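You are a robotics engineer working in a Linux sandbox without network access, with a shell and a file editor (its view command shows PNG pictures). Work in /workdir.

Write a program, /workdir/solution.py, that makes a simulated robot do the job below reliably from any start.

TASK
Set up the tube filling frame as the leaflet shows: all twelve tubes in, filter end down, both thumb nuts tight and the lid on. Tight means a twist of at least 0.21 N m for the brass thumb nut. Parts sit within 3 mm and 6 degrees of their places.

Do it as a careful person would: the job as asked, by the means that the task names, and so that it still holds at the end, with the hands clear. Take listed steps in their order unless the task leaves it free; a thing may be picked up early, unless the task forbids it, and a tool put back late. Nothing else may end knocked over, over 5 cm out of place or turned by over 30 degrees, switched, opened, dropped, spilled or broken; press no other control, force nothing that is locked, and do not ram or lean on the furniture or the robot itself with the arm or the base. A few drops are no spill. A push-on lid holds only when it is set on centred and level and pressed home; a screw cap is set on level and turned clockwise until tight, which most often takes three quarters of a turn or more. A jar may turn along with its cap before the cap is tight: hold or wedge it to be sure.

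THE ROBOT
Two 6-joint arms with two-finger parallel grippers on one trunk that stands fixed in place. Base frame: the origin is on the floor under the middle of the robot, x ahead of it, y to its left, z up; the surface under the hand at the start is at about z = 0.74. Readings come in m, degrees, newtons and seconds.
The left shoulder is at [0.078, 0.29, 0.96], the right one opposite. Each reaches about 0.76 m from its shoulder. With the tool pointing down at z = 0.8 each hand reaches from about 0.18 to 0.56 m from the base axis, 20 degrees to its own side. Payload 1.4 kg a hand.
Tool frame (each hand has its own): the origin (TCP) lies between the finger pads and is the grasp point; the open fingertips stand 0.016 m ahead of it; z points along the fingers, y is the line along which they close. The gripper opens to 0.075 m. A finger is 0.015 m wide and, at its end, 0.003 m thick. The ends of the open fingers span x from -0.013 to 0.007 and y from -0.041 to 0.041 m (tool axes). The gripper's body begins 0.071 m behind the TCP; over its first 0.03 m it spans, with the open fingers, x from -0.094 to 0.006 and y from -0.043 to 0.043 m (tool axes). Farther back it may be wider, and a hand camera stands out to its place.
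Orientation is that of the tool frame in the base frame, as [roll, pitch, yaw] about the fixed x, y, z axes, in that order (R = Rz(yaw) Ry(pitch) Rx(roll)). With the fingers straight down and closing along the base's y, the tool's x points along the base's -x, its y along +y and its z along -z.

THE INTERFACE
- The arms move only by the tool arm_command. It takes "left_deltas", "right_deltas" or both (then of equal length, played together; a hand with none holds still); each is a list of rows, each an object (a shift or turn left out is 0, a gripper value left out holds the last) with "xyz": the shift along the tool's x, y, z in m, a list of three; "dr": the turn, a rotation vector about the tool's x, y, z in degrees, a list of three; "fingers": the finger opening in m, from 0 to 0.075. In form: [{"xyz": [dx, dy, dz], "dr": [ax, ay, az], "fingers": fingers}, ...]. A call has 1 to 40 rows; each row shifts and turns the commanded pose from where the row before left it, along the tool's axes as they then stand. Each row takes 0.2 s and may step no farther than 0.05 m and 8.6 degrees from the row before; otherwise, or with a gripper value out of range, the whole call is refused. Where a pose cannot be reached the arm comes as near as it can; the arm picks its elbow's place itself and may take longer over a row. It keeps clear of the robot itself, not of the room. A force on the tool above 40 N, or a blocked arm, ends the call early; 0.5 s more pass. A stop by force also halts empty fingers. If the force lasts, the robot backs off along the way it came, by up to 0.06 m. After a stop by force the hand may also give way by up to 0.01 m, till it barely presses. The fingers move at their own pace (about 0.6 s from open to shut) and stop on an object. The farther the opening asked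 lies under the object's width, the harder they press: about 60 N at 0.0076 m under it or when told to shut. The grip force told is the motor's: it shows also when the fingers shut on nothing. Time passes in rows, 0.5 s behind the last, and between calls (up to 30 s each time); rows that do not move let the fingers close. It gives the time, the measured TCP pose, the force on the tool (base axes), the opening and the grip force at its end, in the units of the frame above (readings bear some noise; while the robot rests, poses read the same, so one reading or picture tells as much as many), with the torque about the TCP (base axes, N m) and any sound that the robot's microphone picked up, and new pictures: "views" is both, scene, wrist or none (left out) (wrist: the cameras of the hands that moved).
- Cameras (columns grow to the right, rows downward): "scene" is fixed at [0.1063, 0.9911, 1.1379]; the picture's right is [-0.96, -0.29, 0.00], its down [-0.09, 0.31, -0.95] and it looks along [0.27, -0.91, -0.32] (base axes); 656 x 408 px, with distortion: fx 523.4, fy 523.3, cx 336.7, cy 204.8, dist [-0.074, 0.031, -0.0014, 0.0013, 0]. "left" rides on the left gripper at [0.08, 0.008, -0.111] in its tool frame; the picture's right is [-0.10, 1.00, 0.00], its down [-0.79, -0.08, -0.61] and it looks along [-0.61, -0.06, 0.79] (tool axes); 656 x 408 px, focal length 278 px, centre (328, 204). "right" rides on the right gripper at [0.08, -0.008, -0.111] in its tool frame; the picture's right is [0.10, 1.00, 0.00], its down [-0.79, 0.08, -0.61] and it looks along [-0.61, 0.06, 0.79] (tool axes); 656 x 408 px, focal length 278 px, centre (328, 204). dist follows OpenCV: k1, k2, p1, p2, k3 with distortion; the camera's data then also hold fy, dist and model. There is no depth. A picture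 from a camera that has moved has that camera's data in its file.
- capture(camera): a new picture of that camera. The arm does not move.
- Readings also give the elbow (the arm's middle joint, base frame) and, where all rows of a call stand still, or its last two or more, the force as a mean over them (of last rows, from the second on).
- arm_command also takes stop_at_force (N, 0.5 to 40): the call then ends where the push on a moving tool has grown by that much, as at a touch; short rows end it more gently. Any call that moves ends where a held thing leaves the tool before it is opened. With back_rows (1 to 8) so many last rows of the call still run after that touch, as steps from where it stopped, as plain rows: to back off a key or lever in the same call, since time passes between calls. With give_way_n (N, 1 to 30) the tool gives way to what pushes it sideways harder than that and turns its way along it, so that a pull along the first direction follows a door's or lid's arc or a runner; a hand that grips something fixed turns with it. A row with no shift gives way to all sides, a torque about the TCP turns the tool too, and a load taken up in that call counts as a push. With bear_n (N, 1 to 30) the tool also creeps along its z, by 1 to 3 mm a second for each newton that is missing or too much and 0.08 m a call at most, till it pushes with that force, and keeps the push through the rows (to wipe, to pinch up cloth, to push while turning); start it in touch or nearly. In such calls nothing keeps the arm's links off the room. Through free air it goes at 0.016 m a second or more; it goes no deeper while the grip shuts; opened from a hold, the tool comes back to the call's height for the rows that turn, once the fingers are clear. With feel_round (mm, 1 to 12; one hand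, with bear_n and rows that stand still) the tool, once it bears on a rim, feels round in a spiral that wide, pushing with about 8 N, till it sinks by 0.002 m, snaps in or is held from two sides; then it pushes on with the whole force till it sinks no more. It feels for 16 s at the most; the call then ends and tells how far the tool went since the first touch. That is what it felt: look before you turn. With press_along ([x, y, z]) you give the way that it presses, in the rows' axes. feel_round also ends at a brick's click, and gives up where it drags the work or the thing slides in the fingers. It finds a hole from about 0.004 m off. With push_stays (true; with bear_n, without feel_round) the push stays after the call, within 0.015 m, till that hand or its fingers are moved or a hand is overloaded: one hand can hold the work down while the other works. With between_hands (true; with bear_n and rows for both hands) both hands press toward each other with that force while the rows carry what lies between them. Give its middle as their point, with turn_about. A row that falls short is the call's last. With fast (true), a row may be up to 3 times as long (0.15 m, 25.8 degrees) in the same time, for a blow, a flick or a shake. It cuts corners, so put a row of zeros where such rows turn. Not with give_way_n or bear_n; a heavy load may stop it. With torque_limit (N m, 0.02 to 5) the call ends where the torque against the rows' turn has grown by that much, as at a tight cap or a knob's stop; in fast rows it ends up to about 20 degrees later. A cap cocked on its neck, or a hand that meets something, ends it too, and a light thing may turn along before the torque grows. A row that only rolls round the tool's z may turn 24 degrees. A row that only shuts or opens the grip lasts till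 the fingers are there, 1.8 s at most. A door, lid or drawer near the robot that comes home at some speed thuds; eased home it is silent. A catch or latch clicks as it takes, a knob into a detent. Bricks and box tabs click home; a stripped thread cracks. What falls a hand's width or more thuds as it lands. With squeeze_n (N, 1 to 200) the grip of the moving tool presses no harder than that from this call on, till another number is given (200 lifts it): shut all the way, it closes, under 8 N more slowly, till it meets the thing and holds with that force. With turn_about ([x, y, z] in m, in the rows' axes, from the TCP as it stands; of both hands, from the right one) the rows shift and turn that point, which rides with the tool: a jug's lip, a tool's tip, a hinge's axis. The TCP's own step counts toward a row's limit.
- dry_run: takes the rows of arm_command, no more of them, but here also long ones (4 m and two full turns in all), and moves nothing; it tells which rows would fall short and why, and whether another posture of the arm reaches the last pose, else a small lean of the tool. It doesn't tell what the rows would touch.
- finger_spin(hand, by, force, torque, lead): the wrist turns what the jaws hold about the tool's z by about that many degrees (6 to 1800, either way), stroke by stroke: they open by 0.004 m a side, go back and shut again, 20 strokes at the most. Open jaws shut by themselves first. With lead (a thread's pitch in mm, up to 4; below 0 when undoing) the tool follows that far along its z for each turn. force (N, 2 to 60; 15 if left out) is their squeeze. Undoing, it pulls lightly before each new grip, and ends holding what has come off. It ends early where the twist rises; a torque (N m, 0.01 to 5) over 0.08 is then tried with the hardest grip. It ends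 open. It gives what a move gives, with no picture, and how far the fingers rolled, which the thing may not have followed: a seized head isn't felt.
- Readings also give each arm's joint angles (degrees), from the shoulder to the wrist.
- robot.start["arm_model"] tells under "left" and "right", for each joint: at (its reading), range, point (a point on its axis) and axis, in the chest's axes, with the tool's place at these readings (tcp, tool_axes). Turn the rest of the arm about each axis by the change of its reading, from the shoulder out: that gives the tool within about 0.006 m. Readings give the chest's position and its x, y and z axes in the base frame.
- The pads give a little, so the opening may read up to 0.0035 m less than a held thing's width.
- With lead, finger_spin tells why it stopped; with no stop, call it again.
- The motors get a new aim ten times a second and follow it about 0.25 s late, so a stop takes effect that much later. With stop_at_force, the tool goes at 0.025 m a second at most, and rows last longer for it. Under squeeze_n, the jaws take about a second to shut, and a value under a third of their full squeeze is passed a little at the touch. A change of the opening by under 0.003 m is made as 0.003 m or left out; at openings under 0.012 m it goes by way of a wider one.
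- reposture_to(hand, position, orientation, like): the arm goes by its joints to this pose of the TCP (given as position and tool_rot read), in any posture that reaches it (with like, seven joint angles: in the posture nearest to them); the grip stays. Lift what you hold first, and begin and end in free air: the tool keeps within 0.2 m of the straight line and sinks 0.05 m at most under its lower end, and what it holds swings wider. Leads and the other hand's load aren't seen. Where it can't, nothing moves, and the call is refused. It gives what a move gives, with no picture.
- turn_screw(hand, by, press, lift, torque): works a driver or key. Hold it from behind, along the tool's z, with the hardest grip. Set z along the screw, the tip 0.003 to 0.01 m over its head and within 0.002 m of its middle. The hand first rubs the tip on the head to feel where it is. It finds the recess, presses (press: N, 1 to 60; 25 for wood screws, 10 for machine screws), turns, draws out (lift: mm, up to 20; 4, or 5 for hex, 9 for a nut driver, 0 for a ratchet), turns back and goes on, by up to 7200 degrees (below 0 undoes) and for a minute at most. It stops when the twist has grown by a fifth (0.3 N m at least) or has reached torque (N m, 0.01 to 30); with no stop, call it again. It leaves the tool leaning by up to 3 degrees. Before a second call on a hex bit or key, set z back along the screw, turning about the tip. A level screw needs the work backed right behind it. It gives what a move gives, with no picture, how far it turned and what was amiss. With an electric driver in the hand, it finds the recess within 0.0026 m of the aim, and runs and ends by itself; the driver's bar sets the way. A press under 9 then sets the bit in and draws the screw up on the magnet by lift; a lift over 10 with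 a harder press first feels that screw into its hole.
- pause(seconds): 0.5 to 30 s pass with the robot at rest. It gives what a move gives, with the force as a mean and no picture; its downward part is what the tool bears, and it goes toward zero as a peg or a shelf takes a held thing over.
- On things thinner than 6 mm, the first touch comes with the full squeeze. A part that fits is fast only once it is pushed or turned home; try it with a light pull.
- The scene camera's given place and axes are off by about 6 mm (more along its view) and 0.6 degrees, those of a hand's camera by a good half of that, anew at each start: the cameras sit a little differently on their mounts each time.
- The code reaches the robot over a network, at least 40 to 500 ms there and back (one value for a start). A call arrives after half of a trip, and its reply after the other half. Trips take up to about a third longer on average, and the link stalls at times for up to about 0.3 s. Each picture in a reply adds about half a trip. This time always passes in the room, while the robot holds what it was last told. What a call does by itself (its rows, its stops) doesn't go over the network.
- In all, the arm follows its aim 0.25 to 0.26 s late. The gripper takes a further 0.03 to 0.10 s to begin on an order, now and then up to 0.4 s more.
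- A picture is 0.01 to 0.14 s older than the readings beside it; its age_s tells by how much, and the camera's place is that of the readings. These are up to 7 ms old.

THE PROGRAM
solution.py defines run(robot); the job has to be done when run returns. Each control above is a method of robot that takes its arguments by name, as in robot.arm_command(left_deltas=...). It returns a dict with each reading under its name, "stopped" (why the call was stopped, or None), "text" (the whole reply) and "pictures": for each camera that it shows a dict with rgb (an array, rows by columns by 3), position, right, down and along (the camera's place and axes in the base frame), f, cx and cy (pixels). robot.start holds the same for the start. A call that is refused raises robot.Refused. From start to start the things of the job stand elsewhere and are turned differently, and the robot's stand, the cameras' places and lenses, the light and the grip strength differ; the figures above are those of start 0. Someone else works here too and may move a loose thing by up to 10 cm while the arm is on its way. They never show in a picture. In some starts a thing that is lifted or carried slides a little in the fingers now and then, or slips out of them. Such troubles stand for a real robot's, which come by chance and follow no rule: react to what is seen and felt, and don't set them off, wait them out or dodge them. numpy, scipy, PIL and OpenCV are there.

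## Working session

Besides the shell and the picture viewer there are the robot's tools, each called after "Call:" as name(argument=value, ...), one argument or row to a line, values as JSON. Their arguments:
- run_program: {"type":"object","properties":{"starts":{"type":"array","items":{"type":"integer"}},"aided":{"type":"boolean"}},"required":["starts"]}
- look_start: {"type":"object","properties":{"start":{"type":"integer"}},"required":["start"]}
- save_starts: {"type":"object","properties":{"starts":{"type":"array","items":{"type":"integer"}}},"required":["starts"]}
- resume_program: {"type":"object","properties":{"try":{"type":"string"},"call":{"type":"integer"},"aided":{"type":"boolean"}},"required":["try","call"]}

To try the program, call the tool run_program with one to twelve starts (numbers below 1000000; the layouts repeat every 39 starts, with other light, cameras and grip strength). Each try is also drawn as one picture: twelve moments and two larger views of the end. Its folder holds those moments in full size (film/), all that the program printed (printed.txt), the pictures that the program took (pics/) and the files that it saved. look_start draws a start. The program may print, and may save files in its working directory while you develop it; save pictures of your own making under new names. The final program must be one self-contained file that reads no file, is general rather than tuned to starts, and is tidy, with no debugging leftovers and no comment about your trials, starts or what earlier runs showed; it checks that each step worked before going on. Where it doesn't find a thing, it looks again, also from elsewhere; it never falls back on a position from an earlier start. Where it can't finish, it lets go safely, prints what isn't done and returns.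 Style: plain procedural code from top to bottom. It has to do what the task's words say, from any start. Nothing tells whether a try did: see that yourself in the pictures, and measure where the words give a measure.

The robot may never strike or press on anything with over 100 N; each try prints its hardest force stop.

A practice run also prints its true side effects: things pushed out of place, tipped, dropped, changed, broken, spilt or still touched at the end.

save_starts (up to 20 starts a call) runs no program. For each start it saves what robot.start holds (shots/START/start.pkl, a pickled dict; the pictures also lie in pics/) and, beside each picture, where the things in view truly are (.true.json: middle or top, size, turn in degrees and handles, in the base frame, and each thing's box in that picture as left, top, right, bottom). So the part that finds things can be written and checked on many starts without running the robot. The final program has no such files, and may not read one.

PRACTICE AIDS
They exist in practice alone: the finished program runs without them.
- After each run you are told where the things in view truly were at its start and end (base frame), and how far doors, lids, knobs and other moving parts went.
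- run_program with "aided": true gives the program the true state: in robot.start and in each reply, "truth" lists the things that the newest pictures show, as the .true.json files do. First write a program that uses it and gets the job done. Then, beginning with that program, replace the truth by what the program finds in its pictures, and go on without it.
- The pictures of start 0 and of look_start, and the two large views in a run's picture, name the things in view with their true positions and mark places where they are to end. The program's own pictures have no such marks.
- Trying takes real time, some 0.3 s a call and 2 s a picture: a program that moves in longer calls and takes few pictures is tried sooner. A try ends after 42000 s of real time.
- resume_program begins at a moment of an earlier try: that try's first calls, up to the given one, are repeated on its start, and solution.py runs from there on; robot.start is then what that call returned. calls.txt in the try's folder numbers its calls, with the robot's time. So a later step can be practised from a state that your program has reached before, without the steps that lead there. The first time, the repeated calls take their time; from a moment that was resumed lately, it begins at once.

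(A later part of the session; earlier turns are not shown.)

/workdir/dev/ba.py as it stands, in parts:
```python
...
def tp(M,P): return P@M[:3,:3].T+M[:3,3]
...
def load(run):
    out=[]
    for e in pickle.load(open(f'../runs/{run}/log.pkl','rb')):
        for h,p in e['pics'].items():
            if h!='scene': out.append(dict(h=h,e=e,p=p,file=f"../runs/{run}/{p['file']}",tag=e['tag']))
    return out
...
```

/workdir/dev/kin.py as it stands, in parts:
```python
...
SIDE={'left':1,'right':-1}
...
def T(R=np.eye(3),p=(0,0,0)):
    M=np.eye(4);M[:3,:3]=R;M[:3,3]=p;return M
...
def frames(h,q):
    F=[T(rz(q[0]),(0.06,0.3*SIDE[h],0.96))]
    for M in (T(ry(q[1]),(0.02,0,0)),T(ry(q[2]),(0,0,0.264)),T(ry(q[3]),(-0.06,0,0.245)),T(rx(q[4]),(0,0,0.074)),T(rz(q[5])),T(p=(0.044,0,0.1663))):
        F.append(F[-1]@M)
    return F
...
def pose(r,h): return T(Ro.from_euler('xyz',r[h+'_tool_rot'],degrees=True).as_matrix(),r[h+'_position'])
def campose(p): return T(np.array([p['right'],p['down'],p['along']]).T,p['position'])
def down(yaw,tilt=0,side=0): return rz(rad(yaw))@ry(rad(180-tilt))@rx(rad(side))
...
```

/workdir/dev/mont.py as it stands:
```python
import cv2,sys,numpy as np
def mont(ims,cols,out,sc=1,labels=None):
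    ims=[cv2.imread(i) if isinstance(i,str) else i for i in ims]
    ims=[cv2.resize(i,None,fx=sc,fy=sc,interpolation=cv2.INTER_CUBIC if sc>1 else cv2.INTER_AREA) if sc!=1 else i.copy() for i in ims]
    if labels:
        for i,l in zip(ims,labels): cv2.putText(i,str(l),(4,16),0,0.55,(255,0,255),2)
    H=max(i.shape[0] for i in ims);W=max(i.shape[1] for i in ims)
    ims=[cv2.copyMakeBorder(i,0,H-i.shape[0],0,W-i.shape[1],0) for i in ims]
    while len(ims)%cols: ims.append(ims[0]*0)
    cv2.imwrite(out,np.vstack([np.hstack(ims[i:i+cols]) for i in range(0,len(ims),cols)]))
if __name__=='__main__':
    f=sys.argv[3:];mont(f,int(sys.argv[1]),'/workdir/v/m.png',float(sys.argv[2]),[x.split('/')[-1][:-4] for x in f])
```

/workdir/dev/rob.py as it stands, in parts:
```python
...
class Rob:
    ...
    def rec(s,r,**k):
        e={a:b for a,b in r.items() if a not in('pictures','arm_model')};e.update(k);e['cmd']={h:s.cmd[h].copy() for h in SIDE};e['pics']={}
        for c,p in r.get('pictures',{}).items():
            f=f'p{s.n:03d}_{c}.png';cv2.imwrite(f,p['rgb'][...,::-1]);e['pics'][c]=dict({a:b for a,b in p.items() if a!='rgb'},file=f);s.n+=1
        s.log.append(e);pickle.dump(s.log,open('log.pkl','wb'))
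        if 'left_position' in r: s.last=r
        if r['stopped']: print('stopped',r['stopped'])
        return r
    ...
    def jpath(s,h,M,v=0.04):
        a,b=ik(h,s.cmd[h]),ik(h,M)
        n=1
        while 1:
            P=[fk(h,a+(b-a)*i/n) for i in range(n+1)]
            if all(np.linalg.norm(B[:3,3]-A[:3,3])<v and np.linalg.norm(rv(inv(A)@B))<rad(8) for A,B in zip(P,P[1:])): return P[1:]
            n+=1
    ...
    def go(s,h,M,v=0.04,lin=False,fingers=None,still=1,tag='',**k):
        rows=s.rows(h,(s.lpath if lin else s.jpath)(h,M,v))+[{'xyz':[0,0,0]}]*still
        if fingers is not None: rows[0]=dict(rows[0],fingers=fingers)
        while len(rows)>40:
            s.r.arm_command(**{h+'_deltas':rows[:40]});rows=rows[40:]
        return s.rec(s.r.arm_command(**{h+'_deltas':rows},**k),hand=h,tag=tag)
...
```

```bash
cd /workdir
cat > solution.py <<'E'
import sys;sys.path.insert(0,'/workdir/dev')
from rob import *
def run(robot):
    R=Rob(robot);R.rec(robot.start,tag='start')
    S=[(0.30,0.42,0.99,0,0),(0.49,0.40,0.96,15,12),(0.47,0.33,0.96,-65,5),(0.45,0.13,0.96,-10,12),(0.30,0.14,0.99,0,0)]
    for i in range(5):
        rows={}
        for h in SIDE:
            x,y,z,a,t=S[i if h=='left' else (i+3)%5 if i<2 else 4-i];s=SIDE[h]
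            rows[h]=R.rows(h,R.jpath(h,T(down(a*s,t),(x,y*s,z))))
            rows[h][0]['fingers']=0.03 if i==0 else 0.0
        n=max(4,*map(len,rows.values()))+1
        R.rec(robot.arm_command(**{h+'_deltas':r+[{'xyz':[0,0,0]}]*(n-len(r)) for h,r in rows.items()},views='wrist'),tag='survey')
E
```

```text
(no output)
```

Call:
run_program(
  starts=[43,53,70,75,68,65,41,44],
)

```text
start 43: the program ran to its end; ended at 13 s after 5 calls; force stops 0; side effects: none; picture: runs/007_start43/film.png
truly, at the start (base frame, m): filling frame base middle [0.636, 0.134, 0.816], turned 167.0 degrees; red rubber pad middle [0.727, 0.43, 0.744], turned -73.0 degrees; white tube block middle [0.612, 0.437, 0.755], turned -90.0 degrees; cork-tipped tube middle [0.526, 0.425, 0.796], turned -92.0 degrees; cork-tipped tube middle [0.524, 0.393, 0.796], turned -92.0 degrees; cork-tipped tube middle [0.523, 0.361, 0.796], turned -92.0 degrees; cork-tipped tube middle [0.522, 0.329, 0.796], turned -92.0 degrees; cork-tipped tube middle [0.521, 0.297, 0.796], turned -92.0 degrees; cork-tipped tube middle [0.519, 0.265, 0.796], turned -92.0 degrees; cork-tipped tube middle [0.49, 0.427, 0.796], turned -92.0 degrees; cork-tipped tube middle [0.489, 0.395, 0.796], turned -92.0 degrees; cork-tipped tube middle [0.487, 0.363, 0.796], turned -92.0 degrees; cork-tipped tube middle [0.486, 0.331, 0.796], turned -92.0 degrees; cork-tipped tube middle [0.485, 0.299, 0.796], turned -92.0 degrees; cork-tipped tube middle [0.484, 0.267, 0.796], turned -92.0 degrees; black sleeve middle [0.563, -0.025, 0.775], turned 75.0 degrees
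truly, at the end (base frame, m): filling frame base middle [0.636, 0.134, 0.816], turned 167.0 degrees; red rubber pad middle [0.727, 0.43, 0.744], turned -73.0 degrees; white tube block middle [0.612, 0.437, 0.755], turned -90.0 degrees; cork-tipped tube middle [0.526, 0.425, 0.796], turned -92.0 degrees; cork-tipped tube middle [0.524, 0.393, 0.796], turned -92.0 degrees; cork-tipped tube middle [0.523, 0.361, 0.796], turned -92.0 degrees; cork-tipped tube middle [0.522, 0.329, 0.796], turned -92.0 degrees; cork-tipped tube middle [0.521, 0.297, 0.796], turned -92.0 degrees; cork-tipped tube middle [0.519, 0.265, 0.796], turned -92.0 degrees; cork-tipped tube middle [0.49, 0.427, 0.796], turned -92.0 degrees; cork-tipped tube middle [0.489, 0.395, 0.796], turned -92.0 degrees; cork-tipped tube middle [0.487, 0.363, 0.796], turned -92.0 degrees; cork-tipped tube middle [0.486, 0.331, 0.796], turned -92.0 degrees; cork-tipped tube middle [0.485, 0.299, 0.796], turned -92.0 degrees; cork-tipped tube middle [0.484, 0.267, 0.796], turned -92.0 degrees; black sleeve middle [0.563, -0.025, 0.775], turned 75.0 degrees

start 53: the program ran to its end; ended at 14 s after 5 calls; force stops 0; side effects: none; picture: runs/007_start53/film.png
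truly, at the start (base frame, m): filling frame base middle [0.59, 0.1, 0.816], turned -105.0 degrees; red rubber pad middle [0.779, 0.487, 0.744], turned 137.0 degrees; white tube block middle [0.593, 0.438, 0.755], turned -84.0 degrees; cork-tipped tube middle [0.47, 0.469, 0.796], turned -79.0 degrees; cork-tipped tube middle [0.477, 0.438, 0.796], turned -79.0 degrees; cork-tipped tube middle [0.483, 0.406, 0.796], turned -79.0 degrees; cork-tipped tube middle [0.489, 0.375, 0.796], turned -79.0 degrees; cork-tipped tube middle [0.435, 0.462, 0.796], turned -79.0 degrees; cork-tipped tube middle [0.441, 0.431, 0.796], turned -79.0 degrees; black sleeve middle [0.507, -0.151, 0.775], turned -138.0 degrees; black sleeve middle [0.705, -0.093, 0.775], turned 109.0 degrees; funnel tray middle [0.793, -0.239, 0.752], turned -141.0 degrees; yellow lid middle [0.519, -0.317, 0.755], turned -100.0 degrees; brass thumb nut middle [0.469, -0.046, 0.754], turned 44.0 degrees; brass thumb nut middle [0.6, -0.204, 0.754], turned 168.0 degrees; wooden tube rack middle [0.468, 0.387, 0.755], turned -79.0 degrees
truly, at the end (base frame, m): filling frame base middle [0.59, 0.1, 0.816], turned -105.0 degrees; red rubber pad middle [0.779, 0.487, 0.744], turned 137.0 degrees; white tube block middle [0.593, 0.438, 0.755], turned -84.0 degrees; cork-tipped tube middle [0.47, 0.469, 0.796], turned -79.0 degrees; cork-tipped tube middle [0.477, 0.438, 0.796], turned -79.0 degrees; cork-tipped tube middle [0.483, 0.406, 0.796], turned -79.0 degrees; cork-tipped tube middle [0.489, 0.375, 0.796], turned -79.0 degrees; cork-tipped tube middle [0.495, 0.344, 0.796], turned -79.0 degrees; cork-tipped tube middle [0.502, 0.312, 0.796], turned -79.0 degrees; cork-tipped tube middle [0.435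, 0.462, 0.796], turned -79.0 degrees; cork-tipped tube middle [0.441, 0.431, 0.796], turned -79.0 degrees; cork-tipped tube middle [0.448, 0.399, 0.796], turned -79.0 degrees; cork-tipped tube middle [0.454, 0.368, 0.796], turned -79.0 degrees; cork-tipped tube middle [0.46, 0.337, 0.796], turned -79.0 degrees; cork-tipped tube middle [0.466, 0.305, 0.796], turned -79.0 degrees; black sleeve middle [0.507, -0.151, 0.775], turned -138.0 degrees

start 70: the program ran to its end; ended at 14 s after 5 calls; force stops 0; side effects: none; picture: runs/007_start70/film.png
truly, at the start (base frame, m): filling frame base middle [0.588, 0.0, 0.816], turned 164.0 degrees; red rubber pad middle [0.758, 0.234, 0.744], turned -91.0 degrees; white tube block middle [0.639, 0.272, 0.755], turned -93.0 degrees; cork-tipped tube middle [0.549, 0.306, 0.796], turned -93.0 degrees; cork-tipped tube middle [0.548, 0.274, 0.796], turned -93.0 degrees; cork-tipped tube middle [0.546, 0.242, 0.796], turned -93.0 degrees; cork-tipped tube middle [0.545, 0.21, 0.796], turned -93.0 degrees; cork-tipped tube middle [0.543, 0.178, 0.796], turned -93.0 degrees; cork-tipped tube middle [0.542, 0.146, 0.796], turned -93.0 degrees; cork-tipped tube middle [0.513, 0.307, 0.796], turned -93.0 degrees; cork-tipped tube middle [0.512, 0.275, 0.796], turned -93.0 degrees; cork-tipped tube middle [0.51, 0.243, 0.796], turned -93.0 degrees; cork-tipped tube middle [0.509, 0.211, 0.796], turned -93.0 degrees; cork-tipped tube middle [0.507, 0.179, 0.796], turned -93.0 degrees; cork-tipped tube middle [0.506, 0.147, 0.796], turned -93.0 degrees; black sleeve middle [0.695, -0.293, 0.775], turned 73.0 degrees
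truly, at the end (base frame, m): filling frame base middle [0.588, 0.0, 0.816], turned 164.0 degrees; red rubber pad middle [0.758, 0.234, 0.744], turned -91.0 degrees; white tube block middle [0.639, 0.272, 0.755], turned -93.0 degrees; cork-tipped tube middle [0.549, 0.306, 0.796], turned -93.0 degrees; cork-tipped tube middle [0.548, 0.274, 0.796], turned -93.0 degrees; cork-tipped tube middle [0.546, 0.242, 0.796], turned -93.0 degrees; cork-tipped tube middle [0.545, 0.21, 0.796], turned -93.0 degrees; cork-tipped tube middle [0.543, 0.178, 0.796], turned -93.0 degrees; cork-tipped tube middle [0.542, 0.146, 0.796], turned -93.0 degrees; cork-tipped tube middle [0.513, 0.307, 0.796], turned -93.0 degrees; cork-tipped tube middle [0.512, 0.275, 0.796], turned -93.0 degrees; cork-tipped tube middle [0.51, 0.243, 0.796], turned -93.0 degrees; cork-tipped tube middle [0.509, 0.211, 0.796], turned -93.0 degrees; cork-tipped tube middle [0.507, 0.179, 0.796], turned -93.0 degrees; cork-tipped tube middle [0.506, 0.147, 0.796], turned -93.0 degrees; black sleeve middle [0.695, -0.293, 0.775], turned 73.0 degrees

start 75: the program ran to its end; ended at 12 s after 5 calls; force stops 0; side effects: none; picture: runs/007_start75/film.png
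truly, at the start (base frame, m): filling frame base middle [0.551, -0.001, 0.816], turned -72.0 degrees; red rubber pad middle [0.776, 0.224, 0.744], turned -112.0 degrees; white tube block middle [0.641, 0.343, 0.755], turned -84.0 degrees; cork-tipped tube middle [0.525, 0.344, 0.796], turned -98.0 degrees; cork-tipped tube middle [0.52, 0.313, 0.796], turned -98.0 degrees; cork-tipped tube middle [0.516, 0.281, 0.796], turned -98.0 degrees; cork-tipped tube middle [0.511, 0.249, 0.796], turned -98.0 degrees; cork-tipped tube middle [0.507, 0.217, 0.796], turned -98.0 degrees; cork-tipped tube middle [0.503, 0.186, 0.796], turned -98.0 degrees; cork-tipped tube middle [0.489, 0.349, 0.796], turned -98.0 degrees; cork-tipped tube middle [0.485, 0.318, 0.796], turned -98.0 degrees; cork-tipped tube middle [0.48, 0.286, 0.796], turned -98.0 degrees; cork-tipped tube middle [0.476, 0.254, 0.796], turned -98.0 degrees; cork-tipped tube middle [0.471, 0.222, 0.796], turned -98.0 degrees; cork-tipped tube middle [0.467, 0.191, 0.796], turned -98.0 degrees; black sleeve middle [0.442, -0.036, 0.775], turned 52.0 degrees
truly, at the end (base frame, m): filling frame base middle [0.551, -0.001, 0.816], turned -72.0 degrees; red rubber pad middle [0.776, 0.224, 0.744], turned -112.0 degrees; white tube block middle [0.641, 0.343, 0.755], turned -84.0 degrees; cork-tipped tube middle [0.525, 0.344, 0.796], turned -98.0 degrees; cork-tipped tube middle [0.52, 0.313, 0.796], turned -98.0 degrees; cork-tipped tube middle [0.516, 0.281, 0.796], turned -98.0 degrees; cork-tipped tube middle [0.511, 0.249, 0.796], turned -98.0 degrees; cork-tipped tube middle [0.507, 0.217, 0.796], turned -98.0 degrees; cork-tipped tube middle [0.503, 0.186, 0.796], turned -98.0 degrees; cork-tipped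 tube middle [0.489, 0.349, 0.796], turned -98.0 degrees; cork-tipped tube middle [0.485, 0.318, 0.796], turned -98.0 degrees; cork-tipped tube middle [0.48, 0.286, 0.796], turned -98.0 degrees; cork-tipped tube middle [0.476, 0.254, 0.796], turned -98.0 degrees; cork-tipped tube middle [0.471, 0.222, 0.796], turned -98.0 degrees; cork-tipped tube middle [0.467, 0.191, 0.796], turned -98.0 degrees; black sleeve middle [0.442, -0.036, 0.775], turned 52.0 degrees

start 68: the program ran to its end; ended at 12 s after 5 calls; force stops 0; side effects: none; picture: runs/007_start68/film.png
truly, at the start (base frame, m): filling frame base middle [0.407, -0.212, 0.816], turned 87.0 degrees; red rubber pad middle [0.632, 0.096, 0.744], turned 90.0 degrees; white tube block middle [0.481, 0.572, 0.755], turned 25.0 degrees; cork-tipped tube middle [0.399, 0.354, 0.796], turned -87.0 degrees; cork-tipped tube middle [0.401, 0.322, 0.796], turned -87.0 degrees; cork-tipped tube middle [0.403, 0.29, 0.796], turned -87.0 degrees; cork-tipped tube middle [0.405, 0.258, 0.796], turned -87.0 degrees; cork-tipped tube middle [0.407, 0.226, 0.796], turned -87.0 degrees; cork-tipped tube middle [0.408, 0.195, 0.796], turned -87.0 degrees; cork-tipped tube middle [0.363, 0.352, 0.796], turned -87.0 degrees; cork-tipped tube middle [0.365, 0.32, 0.796], turned -87.0 degrees; cork-tipped tube middle [0.367, 0.288, 0.796], turned -87.0 degrees; cork-tipped tube middle [0.369, 0.256, 0.796], turned -87.0 degrees; cork-tipped tube middle [0.371, 0.224, 0.796], turned -87.0 degrees; cork-tipped tube middle [0.372, 0.192, 0.796], turned -87.0 degrees; black sleeve middle [0.538, 0.164, 0.775], turned 177.0 degrees
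truly, at the end (base frame, m): filling frame base middle [0.407, -0.212, 0.816], turned 87.0 degrees; red rubber pad middle [0.632, 0.096, 0.744], turned 90.0 degrees; white tube block middle [0.481, 0.572, 0.755], turned 25.0 degrees; cork-tipped tube middle [0.399, 0.354, 0.796], turned -87.0 degrees; cork-tipped tube middle [0.401, 0.322, 0.796], turned -87.0 degrees; cork-tipped tube middle [0.403, 0.29, 0.796], turned -87.0 degrees; cork-tipped tube middle [0.405, 0.258, 0.796], turned -87.0 degrees; cork-tipped tube middle [0.407, 0.226, 0.796], turned -87.0 degrees; cork-tipped tube middle [0.408, 0.195, 0.796], turned -87.0 degrees; cork-tipped tube middle [0.363, 0.352, 0.796], turned -87.0 degrees; cork-tipped tube middle [0.365, 0.32, 0.796], turned -87.0 degrees; cork-tipped tube middle [0.367, 0.288, 0.796], turned -87.0 degrees; cork-tipped tube middle [0.369, 0.256, 0.796], turned -87.0 degrees; cork-tipped tube middle [0.371, 0.224, 0.796], turned -87.0 degrees; cork-tipped tube middle [0.372, 0.192, 0.796], turned -87.0 degrees; black sleeve middle [0.538, 0.164, 0.775], turned 177.0 degrees

start 65: the program ran to its end; ended at 14 s after 5 calls; force stops 0; side effects: none; picture: runs/007_start65/film.png
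truly, at the start (base frame, m): filling frame base middle [0.588, 0.237, 0.816], turned 171.0 degrees; red rubber pad middle [0.725, 0.497, 0.744], turned 62.0 degrees; white tube block middle [0.549, 0.469, 0.755], turned -92.0 degrees; cork-tipped tube middle [0.471, 0.521, 0.796], turned -93.0 degrees; cork-tipped tube middle [0.469, 0.489, 0.796], turned -93.0 degrees; cork-tipped tube middle [0.468, 0.457, 0.796], turned -93.0 degrees; cork-tipped tube middle [0.466, 0.425, 0.796], turned -93.0 degrees; cork-tipped tube middle [0.465, 0.393, 0.796], turned -93.0 degrees; cork-tipped tube middle [0.463, 0.361, 0.796], turned -93.0 degrees; cork-tipped tube middle [0.435, 0.522, 0.796], turned -93.0 degrees; cork-tipped tube middle [0.433, 0.49, 0.796], turned -93.0 degrees; cork-tipped tube middle [0.432, 0.458, 0.796], turned -93.0 degrees; cork-tipped tube middle [0.43, 0.426, 0.796], turned -93.0 degrees; cork-tipped tube middle [0.429, 0.395, 0.796], turned -93.0 degrees; cork-tipped tube middle [0.427, 0.363, 0.796], turned -93.0 degrees; black sleeve middle [0.579, 0.117, 0.775], turned 46.0 degrees
truly, at the end (base frame, m): filling frame base middle [0.588, 0.237, 0.816], turned 171.0 degrees; red rubber pad middle [0.725, 0.497, 0.744], turned 62.0 degrees; white tube block middle [0.549, 0.469, 0.755], turned -92.0 degrees; cork-tipped tube middle [0.471, 0.521, 0.796], turned -93.0 degrees; cork-tipped tube middle [0.469, 0.489, 0.796], turned -93.0 degrees; cork-tipped tube middle [0.468, 0.457, 0.796], turned -93.0 degrees; cork-tipped tube middle [0.466, 0.425, 0.796], turned -93.0 degrees; cork-tipped tube middle [0.465, 0.393, 0.796], turned -93.0 degrees; cork-tipped tube middle [0.463, 0.361, 0.796], turned -93.0 degrees; cork-tipped tube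 middle [0.435, 0.522, 0.796], turned -93.0 degrees; cork-tipped tube middle [0.433, 0.49, 0.796], turned -93.0 degrees; cork-tipped tube middle [0.432, 0.458, 0.796], turned -93.0 degrees; cork-tipped tube middle [0.43, 0.426, 0.796], turned -93.0 degrees; cork-tipped tube middle [0.429, 0.395, 0.796], turned -93.0 degrees; cork-tipped tube middle [0.427, 0.363, 0.796], turned -93.0 degrees; black sleeve middle [0.579, 0.117, 0.775], turned 46.0 degrees

start 41: the program ran to its end; ended at 13 s after 5 calls; force stops 0; side effects: none; picture: runs/007_start41/film.png
truly, at the start (base frame, m): filling frame base middle [0.384, 0.164, 0.816], turned 88.0 degrees; red rubber pad middle [0.585, 0.437, 0.744], turned -89.0 degrees; white tube block middle [0.504, 0.476, 0.755], turned -90.0 degrees; cork-tipped tube middle [0.387, 0.512, 0.796], turned -113.0 degrees; cork-tipped tube middle [0.374, 0.483, 0.796], turned -113.0 degrees; cork-tipped tube middle [0.362, 0.454, 0.796], turned -113.0 degrees; cork-tipped tube middle [0.349, 0.424, 0.796], turned -113.0 degrees; cork-tipped tube middle [0.336, 0.395, 0.796], turned -113.0 degrees; cork-tipped tube middle [0.324, 0.365, 0.796], turned -113.0 degrees; cork-tipped tube middle [0.354, 0.527, 0.796], turned -113.0 degrees; cork-tipped tube middle [0.341, 0.497, 0.796], turned -113.0 degrees; cork-tipped tube middle [0.328, 0.468, 0.796], turned -113.0 degrees; cork-tipped tube middle [0.316, 0.439, 0.796], turned -113.0 degrees; cork-tipped tube middle [0.303, 0.409, 0.796], turned -113.0 degrees; cork-tipped tube middle [0.291, 0.38, 0.796], turned -113.0 degrees; black sleeve middle [0.433, -0.269, 0.775], turned -169.0 degrees
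truly, at the end (base frame, m): filling frame base middle [0.384, 0.164, 0.816], turned 88.0 degrees; red rubber pad middle [0.585, 0.437, 0.744], turned -89.0 degrees; white tube block middle [0.504, 0.476, 0.755], turned -90.0 degrees; cork-tipped tube middle [0.387, 0.512, 0.796], turned -113.0 degrees; cork-tipped tube middle [0.374, 0.483, 0.796], turned -113.0 degrees; cork-tipped tube middle [0.362, 0.454, 0.796], turned -113.0 degrees; cork-tipped tube middle [0.349, 0.424, 0.796], turned -113.0 degrees; cork-tipped tube middle [0.336, 0.395, 0.796], turned -113.0 degrees; cork-tipped tube middle [0.324, 0.365, 0.796], turned -113.0 degrees; cork-tipped tube middle [0.354, 0.527, 0.796], turned -113.0 degrees; cork-tipped tube middle [0.341, 0.497, 0.796], turned -113.0 degrees; cork-tipped tube middle [0.328, 0.468, 0.796], turned -113.0 degrees; cork-tipped tube middle [0.316, 0.439, 0.796], turned -113.0 degrees; cork-tipped tube middle [0.303, 0.409, 0.796], turned -113.0 degrees; cork-tipped tube middle [0.291, 0.38, 0.796], turned -113.0 degrees; black sleeve middle [0.433, -0.269, 0.775], turned -169.0 degrees

start 44: the program ran to its end; ended at 14 s after 5 calls; force stops 0; side effects: none; picture: runs/007_start44/film.png
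truly, at the start (base frame, m): filling frame base middle [0.531, 0.081, 0.816], turned -166.0 degrees; red rubber pad middle [0.657, 0.51, 0.744], turned 90.0 degrees; white tube block middle [0.504, 0.439, 0.755], turned -101.0 degrees; cork-tipped tube middle [0.398, 0.521, 0.796], turned -97.0 degrees; cork-tipped tube middle [0.394, 0.489, 0.796], turned -97.0 degrees; cork-tipped tube middle [0.39, 0.458, 0.796], turned -97.0 degrees; cork-tipped tube middle [0.386, 0.426, 0.796], turned -97.0 degrees; cork-tipped tube middle [0.382, 0.394, 0.796], turned -97.0 degrees; cork-tipped tube middle [0.378, 0.362, 0.796], turned -97.0 degrees; cork-tipped tube middle [0.362, 0.526, 0.796], turned -97.0 degrees; cork-tipped tube middle [0.358, 0.494, 0.796], turned -97.0 degrees; cork-tipped tube middle [0.354, 0.462, 0.796], turned -97.0 degrees; cork-tipped tube middle [0.35, 0.43, 0.796], turned -97.0 degrees; cork-tipped tube middle [0.346, 0.399, 0.796], turned -97.0 degrees; cork-tipped tube middle [0.342, 0.367, 0.796], turned -97.0 degrees; black sleeve middle [0.429, 0.202, 0.775], turned -142.0 degrees
truly, at the end (base frame, m): filling frame base middle [0.531, 0.081, 0.816], turned -166.0 degrees; red rubber pad middle [0.657, 0.51, 0.744], turned 90.0 degrees; white tube block middle [0.504, 0.439, 0.755], turned -101.0 degrees; cork-tipped tube middle [0.398, 0.521, 0.796], turned -97.0 degrees; cork-tipped tube middle [0.394, 0.489, 0.796], turned -97.0 degrees; cork-tipped tube middle [0.39, 0.458, 0.796], turned -97.0 degrees; cork-tipped tube middle [0.386, 0.426, 0.796], turned -97.0 degrees; cork-tipped tube middle [0.382, 0.394, 0.796], turned -97.0 degrees; cork-tipped tube middle [0.378, 0.362, 0.796], turned -97.0 degrees; cork-tipped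 tube middle [0.362, 0.526, 0.796], turned -97.0 degrees; cork-tipped tube middle [0.358, 0.494, 0.796], turned -97.0 degrees; cork-tipped tube middle [0.354, 0.462, 0.796], turned -97.0 degrees; cork-tipped tube middle [0.35, 0.43, 0.796], turned -97.0 degrees; cork-tipped tube middle [0.346, 0.399, 0.796], turned -97.0 degrees; cork-tipped tube middle [0.342, 0.367, 0.796], turned -97.0 degrees; black sleeve middle [0.429, 0.202, 0.775], turned -142.0 degrees
```

```bash
cd /workdir/dev; cat > t5.py <<'E'
from ba import *
from mont import mont
import glob
res=.0025;xs=np.arange(1.0,.1,-res);ys=np.arange(.8,-.7,-res);G=np.stack(np.broadcast_arrays(xs[:,None],ys[None],.75),-1).reshape(-1,3)
ims=[];lab=[]
for s in range(39):
    d=pickle.load(open(f'../shots/{s}/start.pkl','rb'));p=d['pictures']['scene'];C=campose(p)
    u=cv2.projectPoints((G-C[:3,3])@C[:3,:3],np.zeros(3),np.zeros(3),np.array([[p['f'],0,p['cx']],[0,p.get('fy',p['f']),p['cy']],[0,0,1]]),np.array(p.get('dist',np.zeros(5)),float))[0].reshape(len(xs),len(ys),2).astype(np.float32)
    im=cv2.remap(p['rgb'][...,::-1],u[...,0],u[...,1],cv2.INTER_LINEAR)
    for y in(.3,-.3):
        for r in(.53,.63): cv2.circle(im,(int((.8-y)/res),int((1-.06)/res)),int(r/res),(0,255,0) if r<.6 else (0,0,255),1)
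    ims.append(im[30:330,30:560]);lab.append(s)
mont(ims[:20],4,'../v/m.png',.93,lab[:20]);mont(ims[20:],4,'../v/a.png',.93,lab[20:])
E
python3 t5.py
```

```text
(no output)
```

View /workdir/v/m.png

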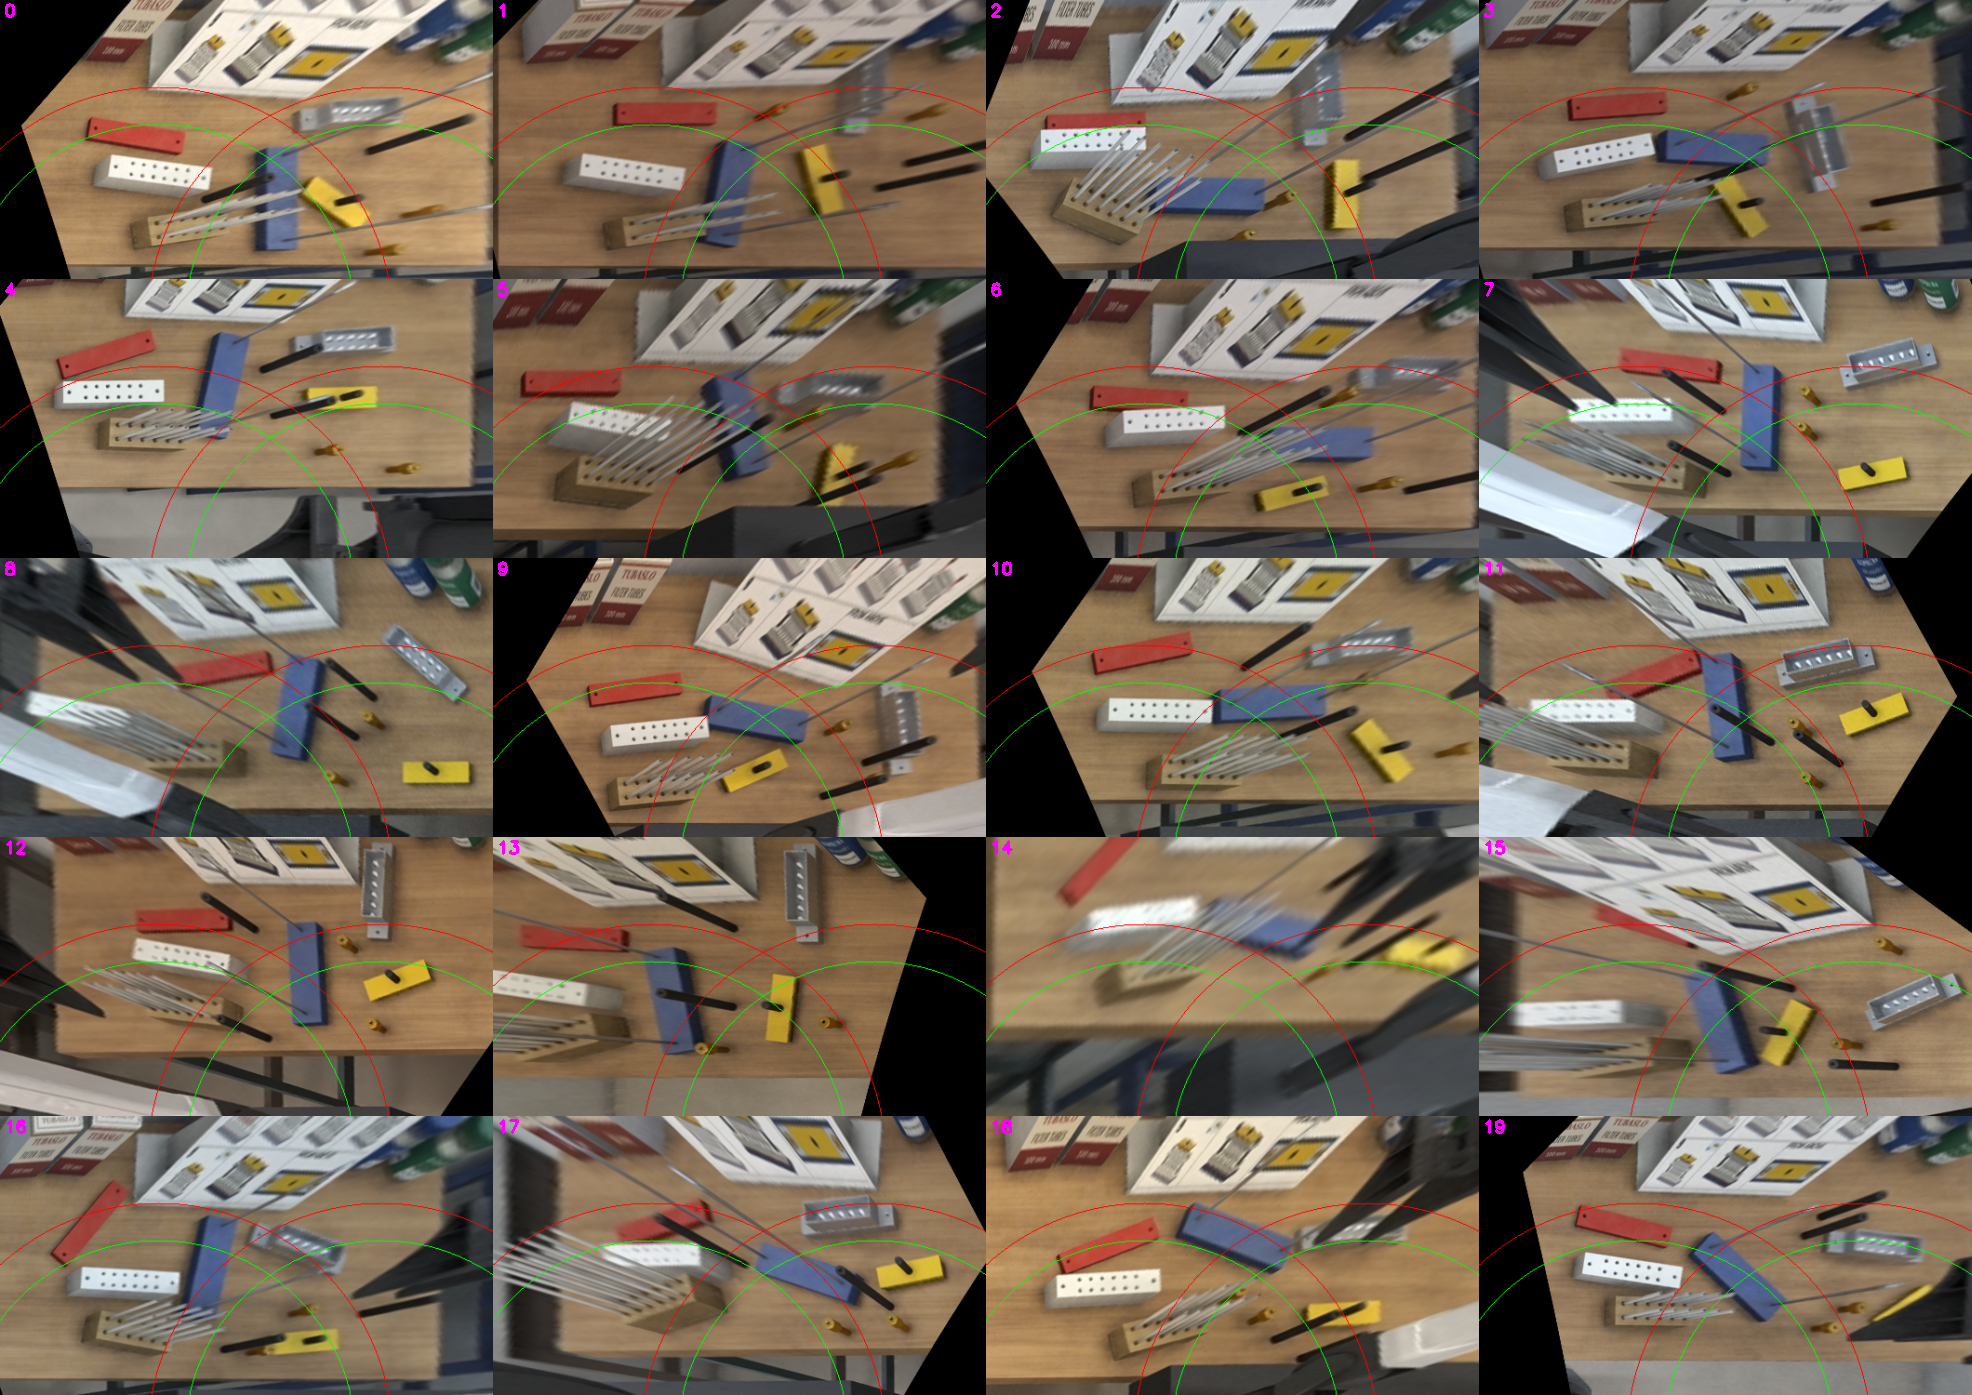

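View /workdir/v/a.png

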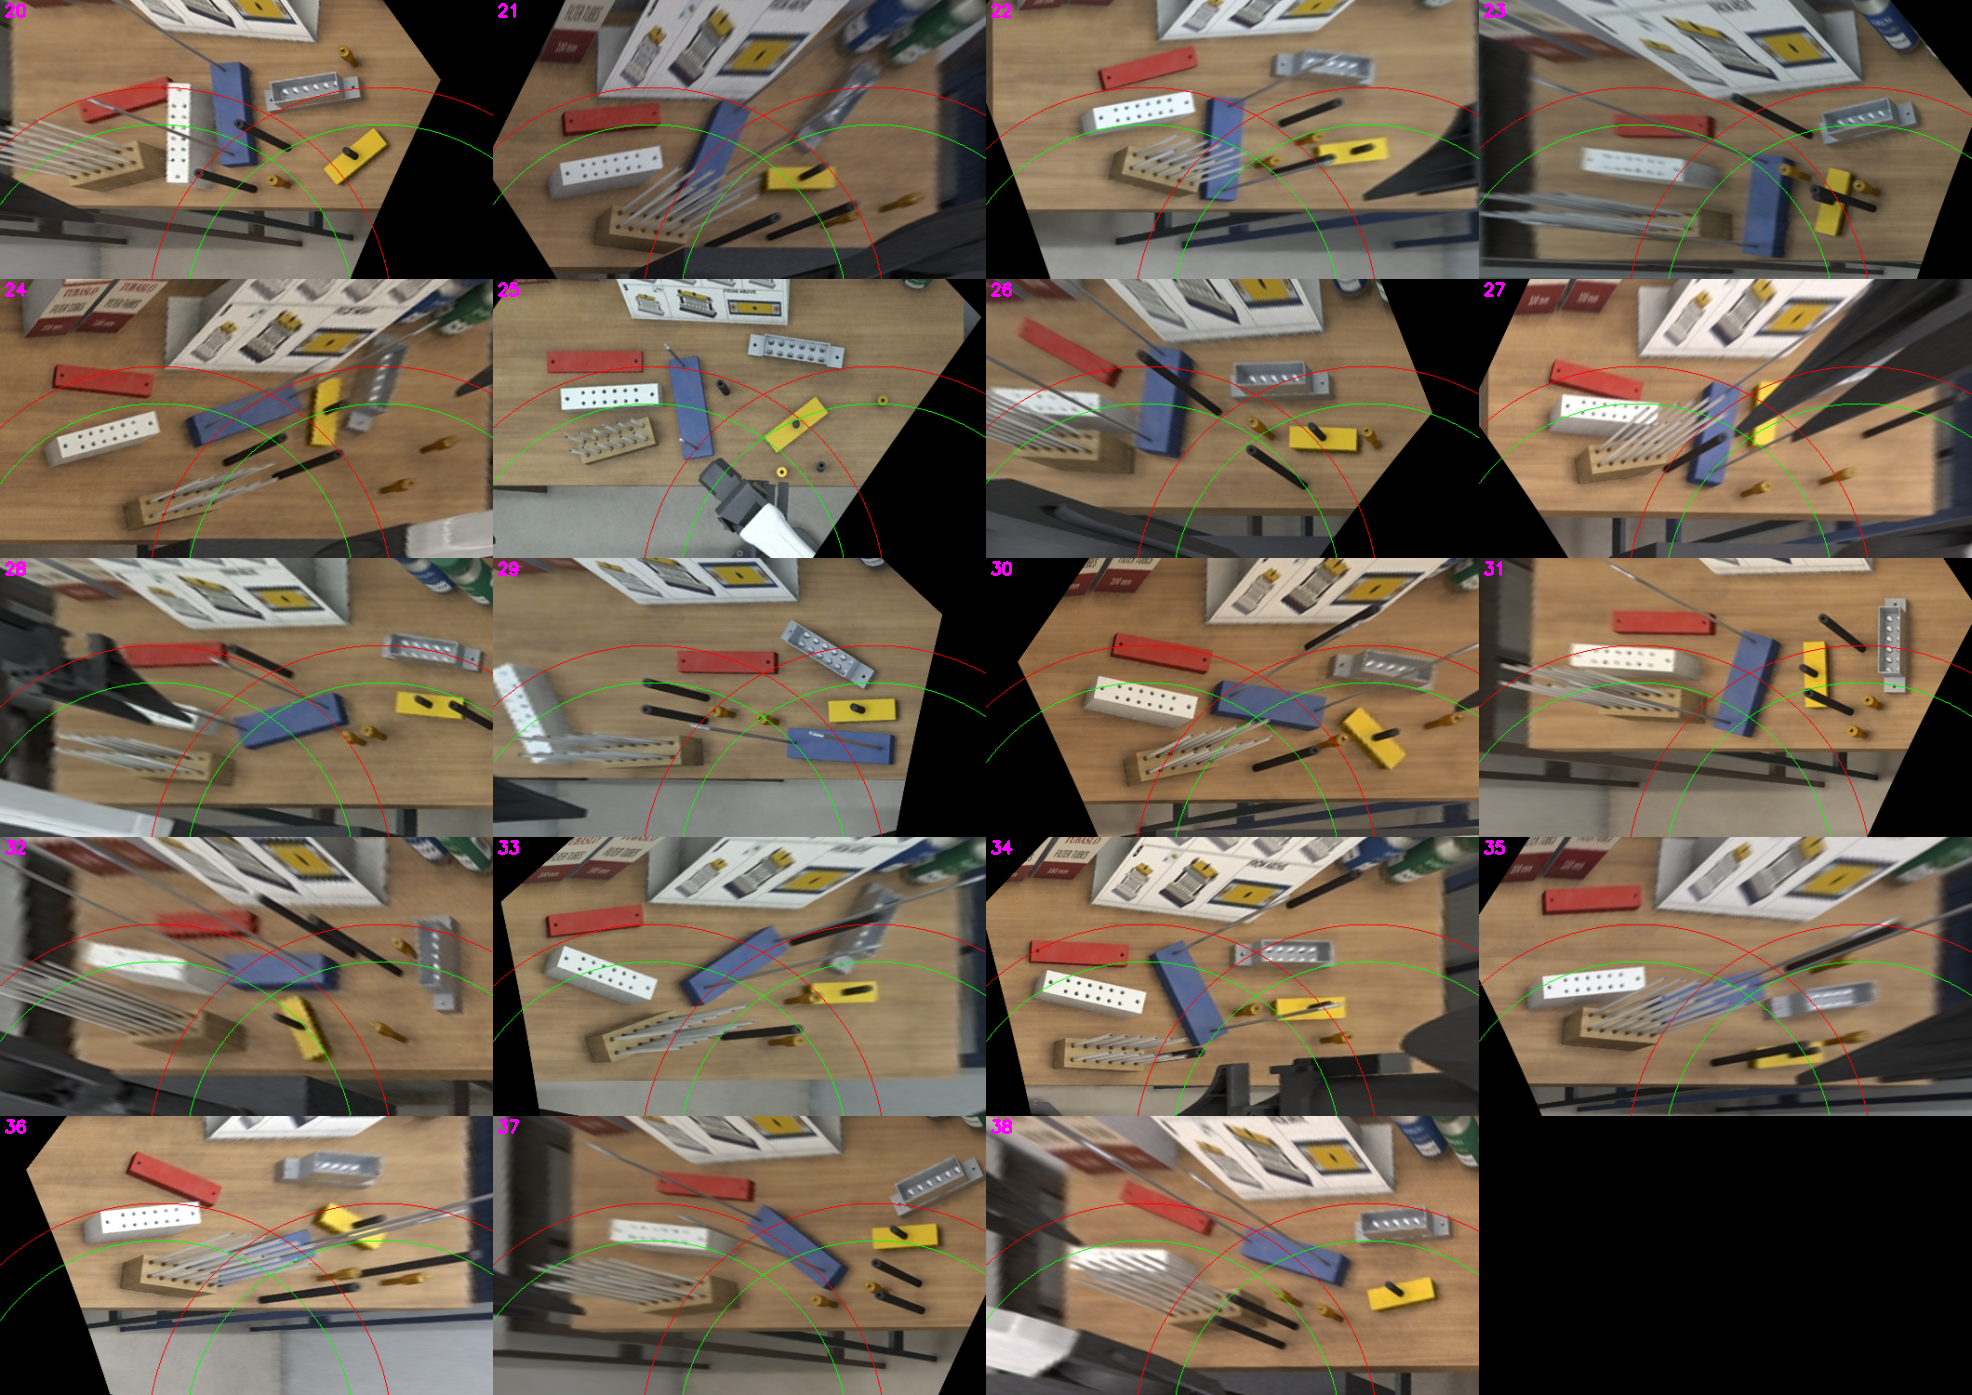

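```bash
cd /workdir
cat > dev/cal0.py <<'E'
from ba import *
AX=[2,1,1,1,0,2]
def grav(h,q):
    F=frames(h,q);ms=[(1,(0,0,.13),1.4),(2,(-.05,0,.12),1.0),(3,(0.02,0,.05),.45),(4,(0,0,.03),.4),(5,(0.005,0,.08),.65)]
    t=np.zeros(6)
    for l,p,m in ms:
        w=tp(F[l],np.array(p))
        for j in range(l+1): t[j]+=np.cross(w-F[j][:3,3],[0,0,-9.81*m])@F[j][:3,AX[j]]
    return t
def tool(h,q,x):
    S=T(p=(.06,.3*SIDE[h],.96));return S@T(ex(x[18:21]),x[21:24])@inv(S)@fk(h,q+x[:6]+x[12:18]*grav(h,q))
def cam(h,q,x): return tool(h,q,x)@CAM[h]@T(ex(x[6:9]),x[9:12])
def toread(h,M,x):
    A=M.copy()
    for _ in range(4):
        q=ik(h,A)
        if q is None: return None
        A=A@inv(tool(h,q,x))@M
    return A
if __name__=='__main__':
    V=[v for r in('005_start0','006_start0') for v in load(r) if v['tag'] not in('fingers','leaf')]
    X,d,KK,Cs,qs,Ss=pickle.load(open('ba2.pkl','rb'));out={}
    sd=np.r_[[.03]*6,[.006]*3,[.003]*3,[.01]*6,[.005]*3,[.01]*3]
    for h in SIDE:
        data=[(ik(h,pose(v['e'],h)),C,S) for v,C,q,S in zip(V,Cs,qs,Ss) if v['h']==h and q>.78]
        def r(y):
            o=[y]
            for q,C,S in data:
                E=inv(C)@cam(h,q,y*sd);o.append(np.linalg.solve(np.linalg.cholesky(S*4+np.diag([1e-3**2]*3+[2e-4**2]*3)),np.r_[rv(E),E[:3,3]]))
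            return np.concatenate(o)
        x=least_squares(r,np.zeros(24),loss='soft_l1').x*sd;out[h]=x
        print(h,deg(x[:6]),deg(x[6:9]),x[9:12]*1e3,deg(x[12:18]),deg(x[18:21]),x[21:]*1e3)
    pickle.dump(out,open('cal0.pkl','wb'))
E
cd dev; python3 cal0.py; cd ..; cat > solution.py <<'E'
import sys;sys.path.insert(0,'/workdir/dev')
from cal0 import *
def run(robot):
    R=Rob(robot);X=pickle.load(open('/workdir/dev/cal0.pkl','rb'))
    R.go('left',T(down(-75,30),(0.40,0.22,0.985)),fingers=0.0)
    def shot(M,f):
        R.go('right',M,fingers=f,still=4);R.rec(robot.capture(camera='left'),tag='hand')
    for f in(0.0,0.056):
        for yaw in(0,45,90,135,-45,-85):
            shot(T(down(yaw),(0.42,-0.1,0.93)),f)
    R.go('right',T(down(0),(0.42,-0.1,0.95)))
    for f in(0.0,0.056):
        shot(T(down(90,60),(0.42,-0.0,0.97)),f)
    shot(T(down(0,50),(0.55,-0.15,0.9)),0.0)
    shot(T(down(0,0,50),(0.42,-0.03,0.97)),0.0)
E
```

```text
left [ 0.2523 -0.0037  0.2307  1.8372  1.4276  0.292 ] [ 0.1194 -0.1243 -0.008 ] [-2.4992 -0.6453 -0.9696] [-0.      0.0366  0.0217  0.8213  1.2168  0.2213] [ 0.2633 -0.7584  0.0076] [ 8.3642  2.1532 -2.769 ]
right [ 0.1807  0.8718 -0.3737 -2.6008  0.7976 -1.5778] [-0.213   0.3681  0.0507] [ 3.8025  2.1658 -2.3103] [0.     0.0042 0.0662 0.3494 1.152  0.0909] [-0.1661 -0.7293  0.0044] [-10.2717   1.0654   2.3337]
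```

Call:
run_program(
  starts=[0],
)

```text
start 0: the program crashed; ended at 57 s after 32 calls; force stops 0; side effects: none; picture: runs/008_start0/film.png
truly, at the start (base frame, m): filling frame base middle [0.391, -0.006, 0.816], turned -179.0 degrees; red rubber pad middle [0.568, 0.364, 0.744], turned -100.0 degrees; white tube block middle [0.447, 0.34, 0.755], turned -98.0 degrees; cork-tipped tube middle [0.317, 0.347, 0.796], turned -81.0 degrees; cork-tipped tube middle [0.322, 0.315, 0.796], turned -81.0 degrees; cork-tipped tube middle [0.326, 0.284, 0.796], turned -81.0 degrees; cork-tipped tube middle [0.331, 0.252, 0.796], turned -81.0 degrees; cork-tipped tube middle [0.336, 0.221, 0.796], turned -81.0 degrees; cork-tipped tube middle [0.341, 0.189, 0.796], turned -81.0 degrees; cork-tipped tube middle [0.281, 0.342, 0.796], turned -81.0 degrees; cork-tipped tube middle [0.286, 0.31, 0.796], turned -81.0 degrees; cork-tipped tube middle [0.291, 0.278, 0.796], turned -81.0 degrees; cork-tipped tube middle [0.296, 0.247, 0.796], turned -81.0 degrees; cork-tipped tube middle [0.301, 0.215, 0.796], turned -81.0 degrees; cork-tipped tube middle [0.306, 0.183, 0.796], turned -81.0 degrees; black sleeve middle [0.399, 0.164, 0.775], turned 71.0 degrees
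truly, at the end (base frame, m): filling frame base middle [0.391, -0.006, 0.816], turned -179.0 degrees; red rubber pad middle [0.568, 0.364, 0.744], turned -100.0 degrees; white tube block middle [0.447, 0.34, 0.755], turned -98.0 degrees; cork-tipped tube middle [0.317, 0.347, 0.796], turned -81.0 degrees; cork-tipped tube middle [0.322, 0.315, 0.796], turned -81.0 degrees; cork-tipped tube middle [0.326, 0.284, 0.796], turned -81.0 degrees; cork-tipped tube middle [0.331, 0.252, 0.796], turned -81.0 degrees; cork-tipped tube middle [0.336, 0.221, 0.796], turned -81.0 degrees; cork-tipped tube middle [0.341, 0.189, 0.796], turned -81.0 degrees; cork-tipped tube middle [0.281, 0.342, 0.796], turned -81.0 degrees; cork-tipped tube middle [0.286, 0.31, 0.796], turned -81.0 degrees; cork-tipped tube middle [0.291, 0.278, 0.796], turned -81.0 degrees; cork-tipped tube middle [0.296, 0.247, 0.796], turned -81.0 degrees; cork-tipped tube middle [0.301, 0.215, 0.796], turned -81.0 degrees; cork-tipped tube middle [0.306, 0.183, 0.796], turned -81.0 degrees; black sleeve middle [0.399, 0.164, 0.775], turned 71.0 degrees
Traceback (most recent call last):
  File "solution.py", line 15, in run
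    shot(T(down(0,0,50),(0.42,-0.03,0.97)),0.0)
    ~~~~^^^^^^^^^^^^^^^^^^^^^^^^^^^^^^^^^^^^^^^
  File "solution.py", line 7, in shot
    R.go('right',M,fingers=f,still=4);R.rec(robot.capture(camera='left'),tag='hand')
    ~~~~^^^^^^^^^^^^^^^^^^^^^^^^^^^^^
  File "/workdir/dev/rob.py", line 30, in go
    rows=s.rows(h,(s.lpath if lin else s.jpath)(h,M,v))+[{'xyz':[0,0,0]}]*still
                  ~~~~~~~~~~~~~~~~~~~~~~~~~~~~~^^^^^^^
  File "/workdir/dev/rob.py", line 23, in jpath
    P=[fk(h,a+(b-a)*i/n) for i in range(n+1)]
               ~^~
TypeError: unsupported operand type(s) for -: 'NoneType' and 'float'
```

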